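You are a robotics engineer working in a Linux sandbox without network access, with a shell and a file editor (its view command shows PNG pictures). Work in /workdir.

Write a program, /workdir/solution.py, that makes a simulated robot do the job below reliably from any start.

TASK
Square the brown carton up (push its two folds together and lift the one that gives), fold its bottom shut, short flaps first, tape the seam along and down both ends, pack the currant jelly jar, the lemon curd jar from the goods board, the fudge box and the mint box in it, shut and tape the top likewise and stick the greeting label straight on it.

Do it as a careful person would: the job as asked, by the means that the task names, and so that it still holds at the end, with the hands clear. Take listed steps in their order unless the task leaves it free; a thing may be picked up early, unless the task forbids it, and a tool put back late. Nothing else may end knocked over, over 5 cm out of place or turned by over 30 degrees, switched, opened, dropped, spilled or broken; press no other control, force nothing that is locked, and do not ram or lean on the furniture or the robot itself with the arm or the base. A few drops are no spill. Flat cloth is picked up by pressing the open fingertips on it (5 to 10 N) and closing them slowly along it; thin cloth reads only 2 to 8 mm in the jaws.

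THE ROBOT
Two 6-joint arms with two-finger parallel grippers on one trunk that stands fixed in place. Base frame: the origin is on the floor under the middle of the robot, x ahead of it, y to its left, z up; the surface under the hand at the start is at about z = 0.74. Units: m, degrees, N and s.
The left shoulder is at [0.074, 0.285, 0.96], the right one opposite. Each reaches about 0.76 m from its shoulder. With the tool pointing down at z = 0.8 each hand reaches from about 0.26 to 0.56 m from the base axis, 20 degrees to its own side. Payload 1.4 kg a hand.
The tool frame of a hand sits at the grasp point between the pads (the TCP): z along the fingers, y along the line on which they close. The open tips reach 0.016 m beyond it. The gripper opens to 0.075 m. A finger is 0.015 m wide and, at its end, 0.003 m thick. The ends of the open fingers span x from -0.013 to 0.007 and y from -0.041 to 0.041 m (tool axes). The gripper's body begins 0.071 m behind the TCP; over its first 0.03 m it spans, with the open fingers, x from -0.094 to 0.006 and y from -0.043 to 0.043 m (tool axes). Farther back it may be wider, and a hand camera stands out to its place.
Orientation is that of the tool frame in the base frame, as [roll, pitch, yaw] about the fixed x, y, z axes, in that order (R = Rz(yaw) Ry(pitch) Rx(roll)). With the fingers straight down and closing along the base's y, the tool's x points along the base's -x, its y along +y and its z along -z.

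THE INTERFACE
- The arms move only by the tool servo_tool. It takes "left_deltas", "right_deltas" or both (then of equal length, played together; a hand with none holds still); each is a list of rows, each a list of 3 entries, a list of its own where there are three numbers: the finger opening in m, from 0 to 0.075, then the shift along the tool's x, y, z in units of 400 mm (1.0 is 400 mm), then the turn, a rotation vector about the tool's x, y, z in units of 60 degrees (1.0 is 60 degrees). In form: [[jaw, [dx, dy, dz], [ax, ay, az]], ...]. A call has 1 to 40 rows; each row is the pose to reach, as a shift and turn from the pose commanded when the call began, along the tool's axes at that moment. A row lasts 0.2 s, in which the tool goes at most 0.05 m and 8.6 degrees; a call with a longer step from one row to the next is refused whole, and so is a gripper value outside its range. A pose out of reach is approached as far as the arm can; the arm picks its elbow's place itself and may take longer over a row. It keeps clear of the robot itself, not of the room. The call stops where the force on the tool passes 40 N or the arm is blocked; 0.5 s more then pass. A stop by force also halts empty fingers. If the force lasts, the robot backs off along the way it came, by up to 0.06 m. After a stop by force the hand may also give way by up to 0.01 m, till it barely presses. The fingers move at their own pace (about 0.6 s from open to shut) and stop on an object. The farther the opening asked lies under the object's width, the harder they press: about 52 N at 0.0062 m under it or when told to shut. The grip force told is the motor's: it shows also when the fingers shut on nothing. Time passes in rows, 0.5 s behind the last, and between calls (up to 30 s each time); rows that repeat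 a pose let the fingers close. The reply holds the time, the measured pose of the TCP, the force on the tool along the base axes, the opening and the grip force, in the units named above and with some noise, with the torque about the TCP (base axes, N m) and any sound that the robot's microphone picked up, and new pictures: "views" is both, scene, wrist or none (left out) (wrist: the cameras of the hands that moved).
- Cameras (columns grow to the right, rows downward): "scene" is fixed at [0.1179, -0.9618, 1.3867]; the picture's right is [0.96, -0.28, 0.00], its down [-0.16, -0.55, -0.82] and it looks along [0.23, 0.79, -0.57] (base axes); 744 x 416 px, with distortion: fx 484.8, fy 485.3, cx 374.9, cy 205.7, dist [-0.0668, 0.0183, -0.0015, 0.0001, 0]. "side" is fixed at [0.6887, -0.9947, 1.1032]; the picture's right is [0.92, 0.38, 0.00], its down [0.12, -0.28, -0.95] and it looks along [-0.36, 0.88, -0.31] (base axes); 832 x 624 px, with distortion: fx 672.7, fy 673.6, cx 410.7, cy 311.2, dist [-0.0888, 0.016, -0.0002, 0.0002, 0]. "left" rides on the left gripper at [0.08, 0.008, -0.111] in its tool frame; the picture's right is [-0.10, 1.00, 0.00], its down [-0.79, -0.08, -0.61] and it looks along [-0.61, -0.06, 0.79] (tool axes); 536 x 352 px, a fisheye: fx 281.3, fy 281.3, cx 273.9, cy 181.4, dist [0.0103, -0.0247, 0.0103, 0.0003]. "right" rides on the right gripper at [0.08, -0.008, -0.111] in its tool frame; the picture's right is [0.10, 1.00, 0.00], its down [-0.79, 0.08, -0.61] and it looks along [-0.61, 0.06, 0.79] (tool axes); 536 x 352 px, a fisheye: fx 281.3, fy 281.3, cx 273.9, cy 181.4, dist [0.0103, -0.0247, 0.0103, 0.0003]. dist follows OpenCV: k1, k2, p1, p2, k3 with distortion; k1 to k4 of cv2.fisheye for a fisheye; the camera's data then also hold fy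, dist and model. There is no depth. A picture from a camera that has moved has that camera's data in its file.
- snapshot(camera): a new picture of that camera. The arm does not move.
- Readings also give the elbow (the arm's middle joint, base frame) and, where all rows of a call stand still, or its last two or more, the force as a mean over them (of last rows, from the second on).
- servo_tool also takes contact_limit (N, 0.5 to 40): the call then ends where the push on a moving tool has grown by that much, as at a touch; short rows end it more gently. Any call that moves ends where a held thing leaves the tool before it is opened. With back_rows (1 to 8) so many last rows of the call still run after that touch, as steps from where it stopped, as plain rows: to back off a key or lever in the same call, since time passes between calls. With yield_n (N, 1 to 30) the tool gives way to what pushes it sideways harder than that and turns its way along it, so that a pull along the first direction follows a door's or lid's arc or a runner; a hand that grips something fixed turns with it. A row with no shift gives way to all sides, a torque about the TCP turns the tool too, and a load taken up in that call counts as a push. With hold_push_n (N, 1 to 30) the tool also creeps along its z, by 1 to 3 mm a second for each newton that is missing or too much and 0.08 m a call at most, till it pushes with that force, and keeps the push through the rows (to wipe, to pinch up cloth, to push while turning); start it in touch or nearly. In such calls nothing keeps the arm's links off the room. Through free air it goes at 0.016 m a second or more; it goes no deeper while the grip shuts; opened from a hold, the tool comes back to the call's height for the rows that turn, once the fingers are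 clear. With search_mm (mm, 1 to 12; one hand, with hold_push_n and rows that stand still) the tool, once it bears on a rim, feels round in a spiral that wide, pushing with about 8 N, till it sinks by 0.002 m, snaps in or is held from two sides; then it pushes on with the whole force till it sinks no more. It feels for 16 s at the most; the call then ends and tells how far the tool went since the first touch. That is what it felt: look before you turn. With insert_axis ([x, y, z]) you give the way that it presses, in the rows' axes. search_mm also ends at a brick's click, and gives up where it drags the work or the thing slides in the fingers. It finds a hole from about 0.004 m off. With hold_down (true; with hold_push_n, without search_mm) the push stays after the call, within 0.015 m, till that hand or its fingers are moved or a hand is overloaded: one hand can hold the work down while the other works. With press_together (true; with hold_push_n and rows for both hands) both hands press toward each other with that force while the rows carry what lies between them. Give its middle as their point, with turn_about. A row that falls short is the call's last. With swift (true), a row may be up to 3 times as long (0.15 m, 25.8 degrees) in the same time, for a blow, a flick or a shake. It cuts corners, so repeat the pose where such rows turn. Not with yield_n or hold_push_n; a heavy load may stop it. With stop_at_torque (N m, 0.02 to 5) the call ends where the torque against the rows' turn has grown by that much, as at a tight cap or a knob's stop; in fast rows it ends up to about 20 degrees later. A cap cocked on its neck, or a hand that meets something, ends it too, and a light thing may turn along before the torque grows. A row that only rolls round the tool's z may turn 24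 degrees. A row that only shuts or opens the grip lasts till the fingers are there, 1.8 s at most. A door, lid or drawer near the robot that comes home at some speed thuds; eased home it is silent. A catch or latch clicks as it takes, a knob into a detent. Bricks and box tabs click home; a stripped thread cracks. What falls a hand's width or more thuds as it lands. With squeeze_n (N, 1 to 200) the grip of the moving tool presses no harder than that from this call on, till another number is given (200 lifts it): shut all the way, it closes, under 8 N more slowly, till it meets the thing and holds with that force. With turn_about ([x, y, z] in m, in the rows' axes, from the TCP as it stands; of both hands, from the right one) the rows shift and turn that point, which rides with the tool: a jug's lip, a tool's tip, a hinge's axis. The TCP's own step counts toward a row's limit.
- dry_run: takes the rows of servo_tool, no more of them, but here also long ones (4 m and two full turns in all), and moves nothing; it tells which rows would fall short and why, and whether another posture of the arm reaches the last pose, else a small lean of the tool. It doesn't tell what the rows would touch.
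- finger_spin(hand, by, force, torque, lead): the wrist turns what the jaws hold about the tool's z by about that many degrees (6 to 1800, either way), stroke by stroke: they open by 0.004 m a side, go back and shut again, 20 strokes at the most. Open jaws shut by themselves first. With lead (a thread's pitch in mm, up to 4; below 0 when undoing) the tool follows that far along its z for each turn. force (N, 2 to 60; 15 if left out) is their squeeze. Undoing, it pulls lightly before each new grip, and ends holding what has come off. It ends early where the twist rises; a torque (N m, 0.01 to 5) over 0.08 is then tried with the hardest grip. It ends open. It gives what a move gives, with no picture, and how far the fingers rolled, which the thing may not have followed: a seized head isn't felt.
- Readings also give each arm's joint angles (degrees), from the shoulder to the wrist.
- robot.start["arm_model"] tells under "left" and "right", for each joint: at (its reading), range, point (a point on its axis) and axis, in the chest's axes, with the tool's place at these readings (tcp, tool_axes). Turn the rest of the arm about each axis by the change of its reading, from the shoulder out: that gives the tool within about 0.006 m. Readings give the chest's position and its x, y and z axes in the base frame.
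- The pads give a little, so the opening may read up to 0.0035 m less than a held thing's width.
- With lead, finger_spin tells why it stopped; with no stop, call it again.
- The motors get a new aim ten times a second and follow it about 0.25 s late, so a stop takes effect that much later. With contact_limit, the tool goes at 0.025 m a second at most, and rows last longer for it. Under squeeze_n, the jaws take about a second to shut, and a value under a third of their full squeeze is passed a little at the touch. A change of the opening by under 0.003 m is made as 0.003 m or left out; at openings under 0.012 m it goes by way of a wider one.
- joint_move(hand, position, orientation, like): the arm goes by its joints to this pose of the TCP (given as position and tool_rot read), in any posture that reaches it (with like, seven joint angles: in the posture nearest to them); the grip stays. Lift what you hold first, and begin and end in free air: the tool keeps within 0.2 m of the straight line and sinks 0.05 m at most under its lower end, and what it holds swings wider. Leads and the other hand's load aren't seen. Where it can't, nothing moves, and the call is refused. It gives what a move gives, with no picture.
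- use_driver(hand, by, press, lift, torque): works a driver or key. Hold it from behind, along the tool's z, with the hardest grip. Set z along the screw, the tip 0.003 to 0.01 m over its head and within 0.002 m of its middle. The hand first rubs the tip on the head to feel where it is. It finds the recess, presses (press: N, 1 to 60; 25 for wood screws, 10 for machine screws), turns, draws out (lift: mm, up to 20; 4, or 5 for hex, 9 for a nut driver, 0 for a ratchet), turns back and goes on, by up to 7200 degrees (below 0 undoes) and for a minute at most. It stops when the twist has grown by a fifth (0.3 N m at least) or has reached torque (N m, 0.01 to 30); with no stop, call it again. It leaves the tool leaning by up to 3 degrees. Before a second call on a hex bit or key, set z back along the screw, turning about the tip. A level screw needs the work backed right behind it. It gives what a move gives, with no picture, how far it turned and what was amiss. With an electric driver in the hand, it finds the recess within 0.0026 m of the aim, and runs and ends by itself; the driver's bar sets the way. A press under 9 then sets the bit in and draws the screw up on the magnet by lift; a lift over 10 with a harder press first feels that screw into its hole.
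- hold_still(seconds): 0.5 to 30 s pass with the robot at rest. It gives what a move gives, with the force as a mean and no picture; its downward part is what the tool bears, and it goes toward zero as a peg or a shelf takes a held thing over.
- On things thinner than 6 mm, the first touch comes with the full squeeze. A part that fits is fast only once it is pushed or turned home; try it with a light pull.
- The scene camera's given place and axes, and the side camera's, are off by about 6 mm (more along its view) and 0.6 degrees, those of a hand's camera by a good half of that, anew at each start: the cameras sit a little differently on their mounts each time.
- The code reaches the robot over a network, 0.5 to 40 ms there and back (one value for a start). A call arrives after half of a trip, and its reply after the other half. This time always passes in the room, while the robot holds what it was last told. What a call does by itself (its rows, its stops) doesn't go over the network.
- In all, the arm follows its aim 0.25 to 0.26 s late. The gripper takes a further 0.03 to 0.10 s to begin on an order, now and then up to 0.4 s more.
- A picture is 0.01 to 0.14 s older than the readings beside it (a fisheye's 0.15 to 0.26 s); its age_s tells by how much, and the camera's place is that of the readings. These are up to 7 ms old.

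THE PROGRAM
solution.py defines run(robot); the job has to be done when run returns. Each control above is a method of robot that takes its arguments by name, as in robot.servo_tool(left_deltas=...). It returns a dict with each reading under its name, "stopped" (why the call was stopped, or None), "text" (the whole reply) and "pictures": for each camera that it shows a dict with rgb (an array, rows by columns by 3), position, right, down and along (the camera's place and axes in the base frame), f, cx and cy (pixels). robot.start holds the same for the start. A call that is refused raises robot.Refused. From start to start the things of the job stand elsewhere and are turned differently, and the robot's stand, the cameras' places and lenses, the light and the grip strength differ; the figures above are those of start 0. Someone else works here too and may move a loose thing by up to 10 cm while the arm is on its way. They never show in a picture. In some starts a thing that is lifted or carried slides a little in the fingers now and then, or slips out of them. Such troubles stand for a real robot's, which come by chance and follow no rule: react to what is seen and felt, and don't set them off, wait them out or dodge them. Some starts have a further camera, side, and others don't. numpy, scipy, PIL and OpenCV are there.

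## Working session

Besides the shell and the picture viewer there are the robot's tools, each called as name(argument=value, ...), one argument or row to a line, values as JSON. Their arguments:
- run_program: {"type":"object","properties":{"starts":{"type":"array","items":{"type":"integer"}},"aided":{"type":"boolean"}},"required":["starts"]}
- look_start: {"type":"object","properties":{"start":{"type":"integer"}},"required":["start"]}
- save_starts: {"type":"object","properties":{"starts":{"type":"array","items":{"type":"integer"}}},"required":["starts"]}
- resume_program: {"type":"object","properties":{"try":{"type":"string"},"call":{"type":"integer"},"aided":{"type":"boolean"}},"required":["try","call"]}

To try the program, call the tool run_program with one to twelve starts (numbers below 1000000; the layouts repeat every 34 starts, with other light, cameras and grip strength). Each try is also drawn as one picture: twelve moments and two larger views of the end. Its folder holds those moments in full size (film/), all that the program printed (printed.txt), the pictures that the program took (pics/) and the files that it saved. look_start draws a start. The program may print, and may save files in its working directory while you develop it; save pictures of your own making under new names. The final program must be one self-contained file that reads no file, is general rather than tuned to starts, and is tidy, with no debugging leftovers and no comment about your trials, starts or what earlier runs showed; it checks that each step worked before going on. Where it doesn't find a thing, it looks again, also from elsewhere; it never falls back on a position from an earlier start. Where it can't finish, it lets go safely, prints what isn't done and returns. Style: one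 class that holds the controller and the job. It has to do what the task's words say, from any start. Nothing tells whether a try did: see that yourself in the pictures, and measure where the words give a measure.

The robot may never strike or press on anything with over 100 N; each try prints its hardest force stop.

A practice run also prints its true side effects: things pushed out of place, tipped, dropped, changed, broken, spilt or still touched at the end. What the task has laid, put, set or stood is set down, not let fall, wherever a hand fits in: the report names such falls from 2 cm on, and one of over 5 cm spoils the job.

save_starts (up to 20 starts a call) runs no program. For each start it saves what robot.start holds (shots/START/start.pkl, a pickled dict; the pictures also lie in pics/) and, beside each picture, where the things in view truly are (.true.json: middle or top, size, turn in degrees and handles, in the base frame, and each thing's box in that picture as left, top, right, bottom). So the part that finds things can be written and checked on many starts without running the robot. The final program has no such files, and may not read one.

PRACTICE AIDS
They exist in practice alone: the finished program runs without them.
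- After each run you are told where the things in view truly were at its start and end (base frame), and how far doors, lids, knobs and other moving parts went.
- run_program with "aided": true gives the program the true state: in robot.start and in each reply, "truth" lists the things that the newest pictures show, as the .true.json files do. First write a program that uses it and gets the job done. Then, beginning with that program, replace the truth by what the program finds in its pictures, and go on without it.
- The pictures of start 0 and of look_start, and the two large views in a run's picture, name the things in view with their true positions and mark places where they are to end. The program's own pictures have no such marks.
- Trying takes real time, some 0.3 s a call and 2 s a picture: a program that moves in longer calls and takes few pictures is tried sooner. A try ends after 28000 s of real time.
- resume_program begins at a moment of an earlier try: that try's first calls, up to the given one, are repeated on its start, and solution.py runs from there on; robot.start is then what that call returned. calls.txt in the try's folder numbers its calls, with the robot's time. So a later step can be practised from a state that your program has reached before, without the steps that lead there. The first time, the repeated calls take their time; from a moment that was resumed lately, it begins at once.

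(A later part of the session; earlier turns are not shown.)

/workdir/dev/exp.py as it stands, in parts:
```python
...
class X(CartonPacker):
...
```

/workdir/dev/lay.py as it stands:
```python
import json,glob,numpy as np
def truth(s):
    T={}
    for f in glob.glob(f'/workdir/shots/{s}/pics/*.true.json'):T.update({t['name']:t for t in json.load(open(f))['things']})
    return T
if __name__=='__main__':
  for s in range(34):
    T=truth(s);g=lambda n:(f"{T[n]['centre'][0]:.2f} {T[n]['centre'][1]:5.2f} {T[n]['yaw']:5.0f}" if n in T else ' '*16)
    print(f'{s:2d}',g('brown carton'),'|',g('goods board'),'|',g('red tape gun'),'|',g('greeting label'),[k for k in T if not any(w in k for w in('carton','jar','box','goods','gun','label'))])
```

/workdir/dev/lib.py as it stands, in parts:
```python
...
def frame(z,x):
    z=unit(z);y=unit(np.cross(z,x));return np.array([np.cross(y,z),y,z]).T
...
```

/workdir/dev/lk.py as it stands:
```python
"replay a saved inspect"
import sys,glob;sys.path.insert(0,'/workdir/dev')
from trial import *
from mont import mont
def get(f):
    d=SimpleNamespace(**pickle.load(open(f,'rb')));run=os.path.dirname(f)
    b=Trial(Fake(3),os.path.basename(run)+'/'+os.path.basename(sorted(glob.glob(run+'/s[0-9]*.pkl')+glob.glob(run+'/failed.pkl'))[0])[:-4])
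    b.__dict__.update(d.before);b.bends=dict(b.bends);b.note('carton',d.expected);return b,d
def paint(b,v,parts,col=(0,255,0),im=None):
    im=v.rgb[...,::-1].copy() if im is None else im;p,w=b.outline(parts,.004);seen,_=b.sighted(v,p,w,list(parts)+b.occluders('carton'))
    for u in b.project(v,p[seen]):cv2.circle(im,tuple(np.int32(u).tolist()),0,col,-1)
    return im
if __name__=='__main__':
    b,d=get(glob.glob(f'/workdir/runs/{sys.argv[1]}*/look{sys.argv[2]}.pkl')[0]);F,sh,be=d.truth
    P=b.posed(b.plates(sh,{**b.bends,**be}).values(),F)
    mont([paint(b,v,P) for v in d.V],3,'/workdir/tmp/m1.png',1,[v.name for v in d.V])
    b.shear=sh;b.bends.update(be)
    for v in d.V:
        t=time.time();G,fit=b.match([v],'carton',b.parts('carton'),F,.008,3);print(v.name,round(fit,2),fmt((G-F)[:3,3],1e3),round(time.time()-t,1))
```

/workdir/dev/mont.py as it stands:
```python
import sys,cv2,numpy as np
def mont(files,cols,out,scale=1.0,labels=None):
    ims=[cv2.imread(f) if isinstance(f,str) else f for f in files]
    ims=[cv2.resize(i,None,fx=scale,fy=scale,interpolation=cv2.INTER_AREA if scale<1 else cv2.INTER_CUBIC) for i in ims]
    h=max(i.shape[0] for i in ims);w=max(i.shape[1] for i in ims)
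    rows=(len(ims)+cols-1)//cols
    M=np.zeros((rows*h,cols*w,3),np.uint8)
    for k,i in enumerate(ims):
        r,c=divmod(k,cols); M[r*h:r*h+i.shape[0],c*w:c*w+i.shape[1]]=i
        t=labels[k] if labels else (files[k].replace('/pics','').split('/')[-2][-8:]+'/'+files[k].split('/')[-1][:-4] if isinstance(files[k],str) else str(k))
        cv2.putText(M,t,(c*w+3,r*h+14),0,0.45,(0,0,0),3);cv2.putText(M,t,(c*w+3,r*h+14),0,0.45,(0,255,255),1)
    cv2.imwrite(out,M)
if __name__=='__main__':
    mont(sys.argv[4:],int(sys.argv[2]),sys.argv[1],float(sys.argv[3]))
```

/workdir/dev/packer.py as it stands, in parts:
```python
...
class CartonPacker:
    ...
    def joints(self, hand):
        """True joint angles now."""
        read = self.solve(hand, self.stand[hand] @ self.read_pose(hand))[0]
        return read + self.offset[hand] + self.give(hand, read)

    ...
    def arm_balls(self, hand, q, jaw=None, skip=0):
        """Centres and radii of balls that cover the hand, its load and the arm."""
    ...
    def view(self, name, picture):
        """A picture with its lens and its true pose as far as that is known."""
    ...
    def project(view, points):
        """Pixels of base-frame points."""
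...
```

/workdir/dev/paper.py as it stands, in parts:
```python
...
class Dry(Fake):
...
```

```bash
cd /workdir; grep -v '^\[[0-9]*\] [0-9]*s \(lookout\|rest\)' runs/081_start39/log.txt | awk -F'[][]' '$2>=202 && $2<=248' | grep -v "None \['heard" | cut -c1-150; cat runs/081_start39/calls.txt | sed -n '223,227p' | cut -c1-300; ls runs/081_start39/film
```

```text
[202] 481s grasp:1516 r[252 -564 754] e[-1 1 -1] o4/1 r0 w49.9 
[203] 483s grasp:1518 r[252 -565 753] e[-1 -0 -1] o5/1 r1 w21.7 
[204] 484s take_gun:1755 r[253 -565 793] e[0 1 -2] o21/4 r1 w21.7 
[205] 488s tack:1830 l[396 -93 998] e[-3 2 -2] o5/0 r0 w74.7 
[208] 495s tack:1832 l[401 -96 945] e[2 -1 6] o57/9 r1 w75.0 
[209] 497s tack:1834 l[402 -96 926] e[3 -1 4] o81/14 r1 w25.7 
[210] 504s tack:1839 r[503 -226 947] e[1 -0 -2] o48/10 r1 w21.7 
[211] 505s tack:1840 r[504 -226 934] e[1 0 1] o45/9 r0 w21.7 
[212] 507s tack:1840 l[402 -96 926] e[3 -1 4] o81/15 r1 w25.7 r[500 -226 929] e[-2 0 -4] o4/1 r1 w21.7 rip 
[213] 508s tack:1841 l[402 -97 926] e[3 -2 4] o82/14 r1 w25.7 r[500 -224 929] e[-3 2 -4] o23/5 r1 w21.7 
[214] 513s tack:1842 r[439 -149 929] e[-4 1 -4] o26/5 r1 w21.7 rip rip rip 
[215] 514s tack:1843 l[402 -97 926] e[3 -2 4] o81/15 r1 w25.7 r[438 -151 927] e[-5 -1 -5] o50/10 r1 w21.7 
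[216] 516s tack:1844 r[510 -227 1025] e[5 2 3] o40/8 r1 w21.7 snap 
[217] 518s tack:1845 l[400 -96 927] e[1 -1 -4] o11/1 r0 w25.7 
[218] 519s tack:1846 l[401 -97 979] e[2 -1 -1] o9/1 r0 w25.7 
[219] 520s lay_tape:1858 r[525 -256 874] e[-2 1 0] o39/9 r0 w21.7 
[220] 524s lay_tape:1859 l[431 -56 946] e[-1 0 7] o5/1 r1 w0.0 
[221] 525s lay_tape:1860 l[432 -56 924] e[-0 -0 4] o7/1 r0 w0.0 
[222] 526s lay_tape:1861 l[431 -57 921] e[-1 -1 1] o54/9 r0 w0.0 
[223] 528s lay_tape:1862 r[518 -246 874] e[1 -1 -0] o46/9 r0 w21.7 
[224] 530s lay_tape:1862 l[431 -59 921] e[-1 -2 1] o50/8 r1 w0.0 r[517 -242 874] e[-1 4 0] o39/10 r1 w21.7 rip 
[225] 532s lay_tape:1865 r[503 -242 896] e[-15 3 -13] o48/10 r3 w21.7 rip 
[226] 533s lay_tape:1865 r[504 -242 901] e[-14 3 -12] o48/10 r3 w21.7 
[227] 534s lay_tape:1865 r[503 -242 901] e[-14 4 -15] o51/10 r3 w21.7 
[228] 536s lay_tape:1867 l[432 -59 921] e[-0 -2 1] o54/9 r1 w0.0 r[515 -243 915] e[-3 3 -2] o52/10 r1 w21.7 
[229] 538s lay_tape:1868 r[501 -218 947] e[3 1 2] o41/8 r1 w21.7 
[231] 541s lay_tape:1869 r[497 -219 933] e[0 1 -0] o44/9 r0 w21.7 
[232] 543s lay_tape:1869 l[432 -59 921] e[0 -2 1] o54/9 r1 w0.0 r[494 -219 929] e[-4 0 -4] o6/1 r1 w21.7 
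[233] 544s lay_tape:1869 l[432 -59 921] e[0 -2 1] o54/9 r1 w0.0 r[494 -218 929] e[-3 1 -4] o20/4 r1 w21.7 
[234] 546s lay_tape:1870 l[432 -59 921] e[0 -2 1] o54/9 r1 w0.0 r[494 -217 929] e[-3 2 -4] o25/5 r1 w21.7 
[236] 559s lay_tape:1871 r[374 -63 928] e[-3 4 -5] o9/3 r1 w21.7 snap rip rip rip rip rip rip rip 
[237] 561s lay_tape:1872 l[432 -58 921] e[0 -2 1] o54/9 r1 w0.0 r[376 -68 931] e[-1 -0 -2] o31/5 r0 w21.7 
   [238] None ['the left forearm leant on something, up to 6 N']
[238] 563s lay_tape:1873 r[355 -42 910] e[1 -4 1] o16/2 r2 w21.7 
[240] 566s lay_tape:1874 r[362 -45 909] e[0 3 1] o23/3 r1 w21.7 
[241] 568s lay_tape:1874 l[432 -57 921] e[-0 -0 1] o60/11 r1 w0.0 r[366 -60 912] e[5 -12 3] o32/9 r2 w21.7 rip 
[242] 570s lay_tape:1877 r[369 -59 879] e[1 -4 5] o33/11 r1 w21.7 rip 
[243] 572s lay_tape:1877 r[369 -59 873] e[1 -4 4] o34/11 r1 w21.7 rip 
[244] 574s lay_tape:1881 r[368 -60 873] e[1 -5 -1] o42/10 r2 w21.7 snap 
[245] 576s lay_tape:1884 l[431 -57 921] e[-1 -1 1] o54/9 r1 w0.0 r[367 -55 873] e[-0 0 -0] o32/5 r0 w21.7 
[246] 578s lay_tape:1885 r[353 -33 960] e[1 3 0] o34/5 r1 w21.7 
[247] 580s lay_tape:1886 l[432 -56 920] e[0 0 0] o3/1 r1 w0.0 
[248] 581s lay_tape:1887 l[431 -56 943] e[-1 1 -2] o7/1 r1 w0.0 
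[248] 581s TROUBLE taping its bottom Unfinished('the tape on the bottom is not whole') ['<lambda>:2184', 'tape:1906', 'lay_tape:1889']
[248] 581s real 929 cpu 85 CK trouble248
223 528.0 s servo_tool
224 529.5 s servo_tool
225 532.1 s servo_tool
226 533.0 s servo_tool
227 533.9 s servo_tool
00_0s.png
01_27s.png
02_81s.png
03_109s.png
04_136s.png
05_179s.png
06_256s.png
07_343s.png
08_437s.png
09_543s.png
10_674s.png
11_823s.png
```

View /workdir/runs/081_start39/film.png

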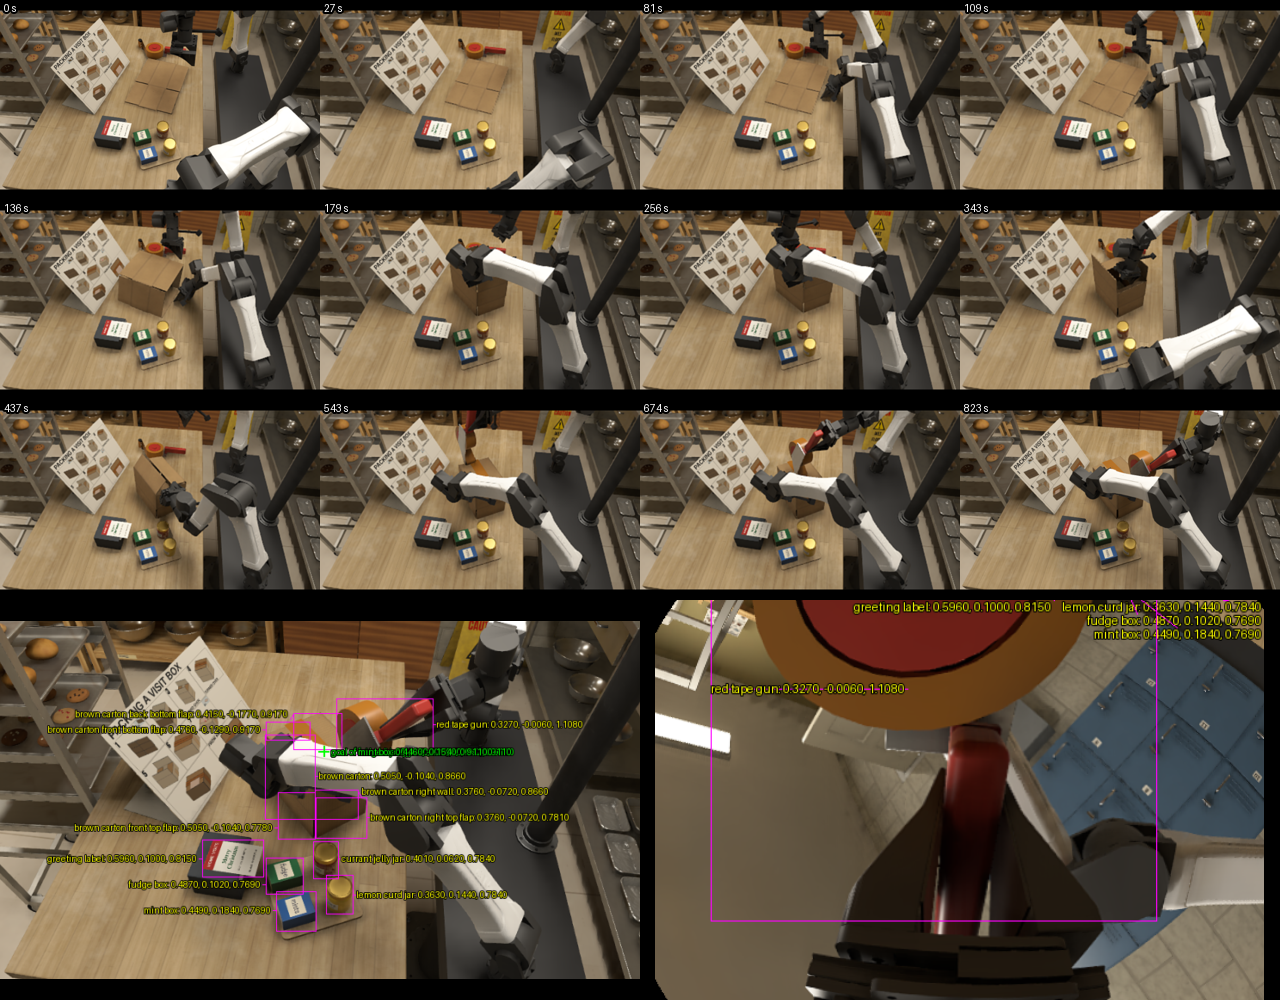

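```bash
cd /workdir; cat dev/pv.py; ls runs/081_start39/pics | tail -3; python3 -c "
from PIL import Image;print(Image.open('/workdir/runs/081_start39/film/11_823s.png').size)"; ls runs/081_start39/pics | grep -v 'left\|right' | head -20; grep -h leant runs/081*/log.txt
```

```text
"calibrated views from a run's saved pictures"
import sys,glob,json;sys.path.insert(0,'/workdir/dev')
from lk import *
def bot(run,ck):
    return Trial(Fake(3),os.path.basename(glob.glob(f'/workdir/runs/{run}*')[0])+'/'+ck)
def pview(b,run,n,jaw=.075):
    d=glob.glob(f'/workdir/runs/{run}*')[0];f=glob.glob(f'{d}/pics/{n:03d}_*.png')[0];h=f[:-4].split('_')[-1];j=json.load(open(f[:-3]+'json'))
    st=pickle.load(open(f"/workdir/shots/{d.split('start')[-1]}/start.pkl",'rb'));p0=st['pictures'][h]
    G=lambda p:pose(p['position'],Rotation.from_matrix(np.array([p['right'],p['down'],p['along']]).T).as_matrix())
    m0=inverse(pose(st[h+'_position'],Rotation.from_euler('xyz',st[h+'_tool_rot'],degrees=True).as_matrix()))@G(p0)
    T=G(j)@inverse(m0);b.reply=dict(b.reply);b.reply[h+'_position']=T[:3,3];b.reply[h+'_tool_rot']=Rotation.from_matrix(T[:3,:3]).as_euler('xyz',degrees=True);b.reply[h+'_width']=jaw
    return b.view(h,{**p0,**{k:j[k] for k in('position','right','down','along')},'rgb':cv2.imread(f)[...,::-1].copy()})
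359_right.png
363_right.json
363_right.png
(640, 400)
000_scene.json
000_scene.png
000_side.json
000_side.png
   [420] None ['the right forearm leant on something, up to 4 N']
   [421] None ['the right forearm leant on something, up to 4 N']
   [422] None ['the right forearm leant on something, up to 5 N']
   [423] None ['the right forearm leant on something, up to 4 N']
   [238] None ['the left forearm leant on something, up to 6 N']
```

```bash
cd /workdir; awk -F'[][]' '$2>=410 && $2<=427' runs/081_start34/log.txt | cut -c1-150; cat > dev/balls.py <<'EOF'
import sys;sys.path.insert(0,'/workdir/dev')
from paper import *
ims=[]
for n,c in ((5,'scene'),(0,'side'),(18,'scene'),(30,'scene'),(27,'side'),(21,'side')):
    b=X(Dry(n))
    if c not in b.reply['pictures']:continue
    v=b.view(c,b.reply['pictures'][c]);S=1.5;im=cv2.resize(v.rgb[...,::-1],None,fx=S,fy=S,interpolation=cv2.INTER_CUBIC)
    for h in HANDS:
        C,R=b.arm_balls(h,b.joints(h));k=R>.025
        for p,r in zip(C[k],R[k]):
            d=(p-v.frame[:3,3])@v.frame[:3,2]
            if d>.1:cv2.circle(im,tuple(np.int32(b.project(v,p)*S).tolist()),int(r/d*v.focal[0]*S),(0,255,0) if h=='left' else (0,0,255),1)
    cv2.imwrite(f'/workdir/tmp/b{len(ims)}.png',im);ims.append(1)
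EOF
rm -f tmp/b?.png; python3 dev/balls.py; python3 dev/mont.py tmp/m1.png 2 0.7 tmp/b?.png
```

```text
[410] 992s confirm mint box 1 fit 1.08 moved[1 0] err[3 1] -0
[411] 994s grasp:1516 r[254 -61 776] e[0 -0 -1] o4/1 r0 w74.5 
[412] 996s grasp:1518 r[253 -63 775] e[-1 -1 -2] o2/1 r0 w49.7 
[413] 997s pack:2091 r[254 -62 805] e[-0 -0 -2] o7/1 r1 w49.7 
[414] 1002s lower_in:2056 r[368 -203 971] e[0 -0 -2] o4/1 r0 w49.7 
[415] 1006s lookout:1148 l[321 -100 928] e[-1 1 -0] o5/1 r0 w0.0 
[416] 1006s lower_in(1) [390 -234 793] 112 err [1 3 1] [-0 -0 1] shear 2/2 fit 0.49 
[417] 1011s rest:643 l[364 443 970] e[1 0 -2] o7/1 r0 w0.0 
[418] 1013s lower_in:2062 r[342 -182 871] e[-0 0 0] o0/0 r0 w49.7 
[419] 1015s lower_in:2064 r[343 -182 793] e[1 0 -0] o4/1 r0 w49.7 
   [420] None ['the right forearm leant on something, up to 4 N']
[420] 1017s lower_in:2065 r[349 -180 783] e[7 2 5] o13/2 r2 w49.7 
   [421] None ['the right forearm leant on something, up to 4 N']
[421] 1018s lower_in:2071 r[350 -181 783] e[8 2 5] o14/2 r2 w49.7 
   [422] None ['the right forearm leant on something, up to 5 N']
[422] 1019s lower_in:2072 r[349 -181 784] e[7 2 5] o13/2 r2 w57.7 
   [423] None ['the right forearm leant on something, up to 4 N']
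[423] 1022s lower_in:2074 r[367 -202 952] e[0 1 -1] o2/1 r0 w57.7 
[424] 1025s lookout:1148 r[365 -201 887] e[1 1 0] o1/0 r0 w9.4 
[425] 1025s confirm mint box 1 fit 1.19 moved[8 1] err[1 0] -0
[425] 1025s found mint box [345 -190] err [1 0] 0
[426] 1029s lookout:1148 l[321 -100 928] e[-1 0 -1] o4/1 r0 w0.0 
```

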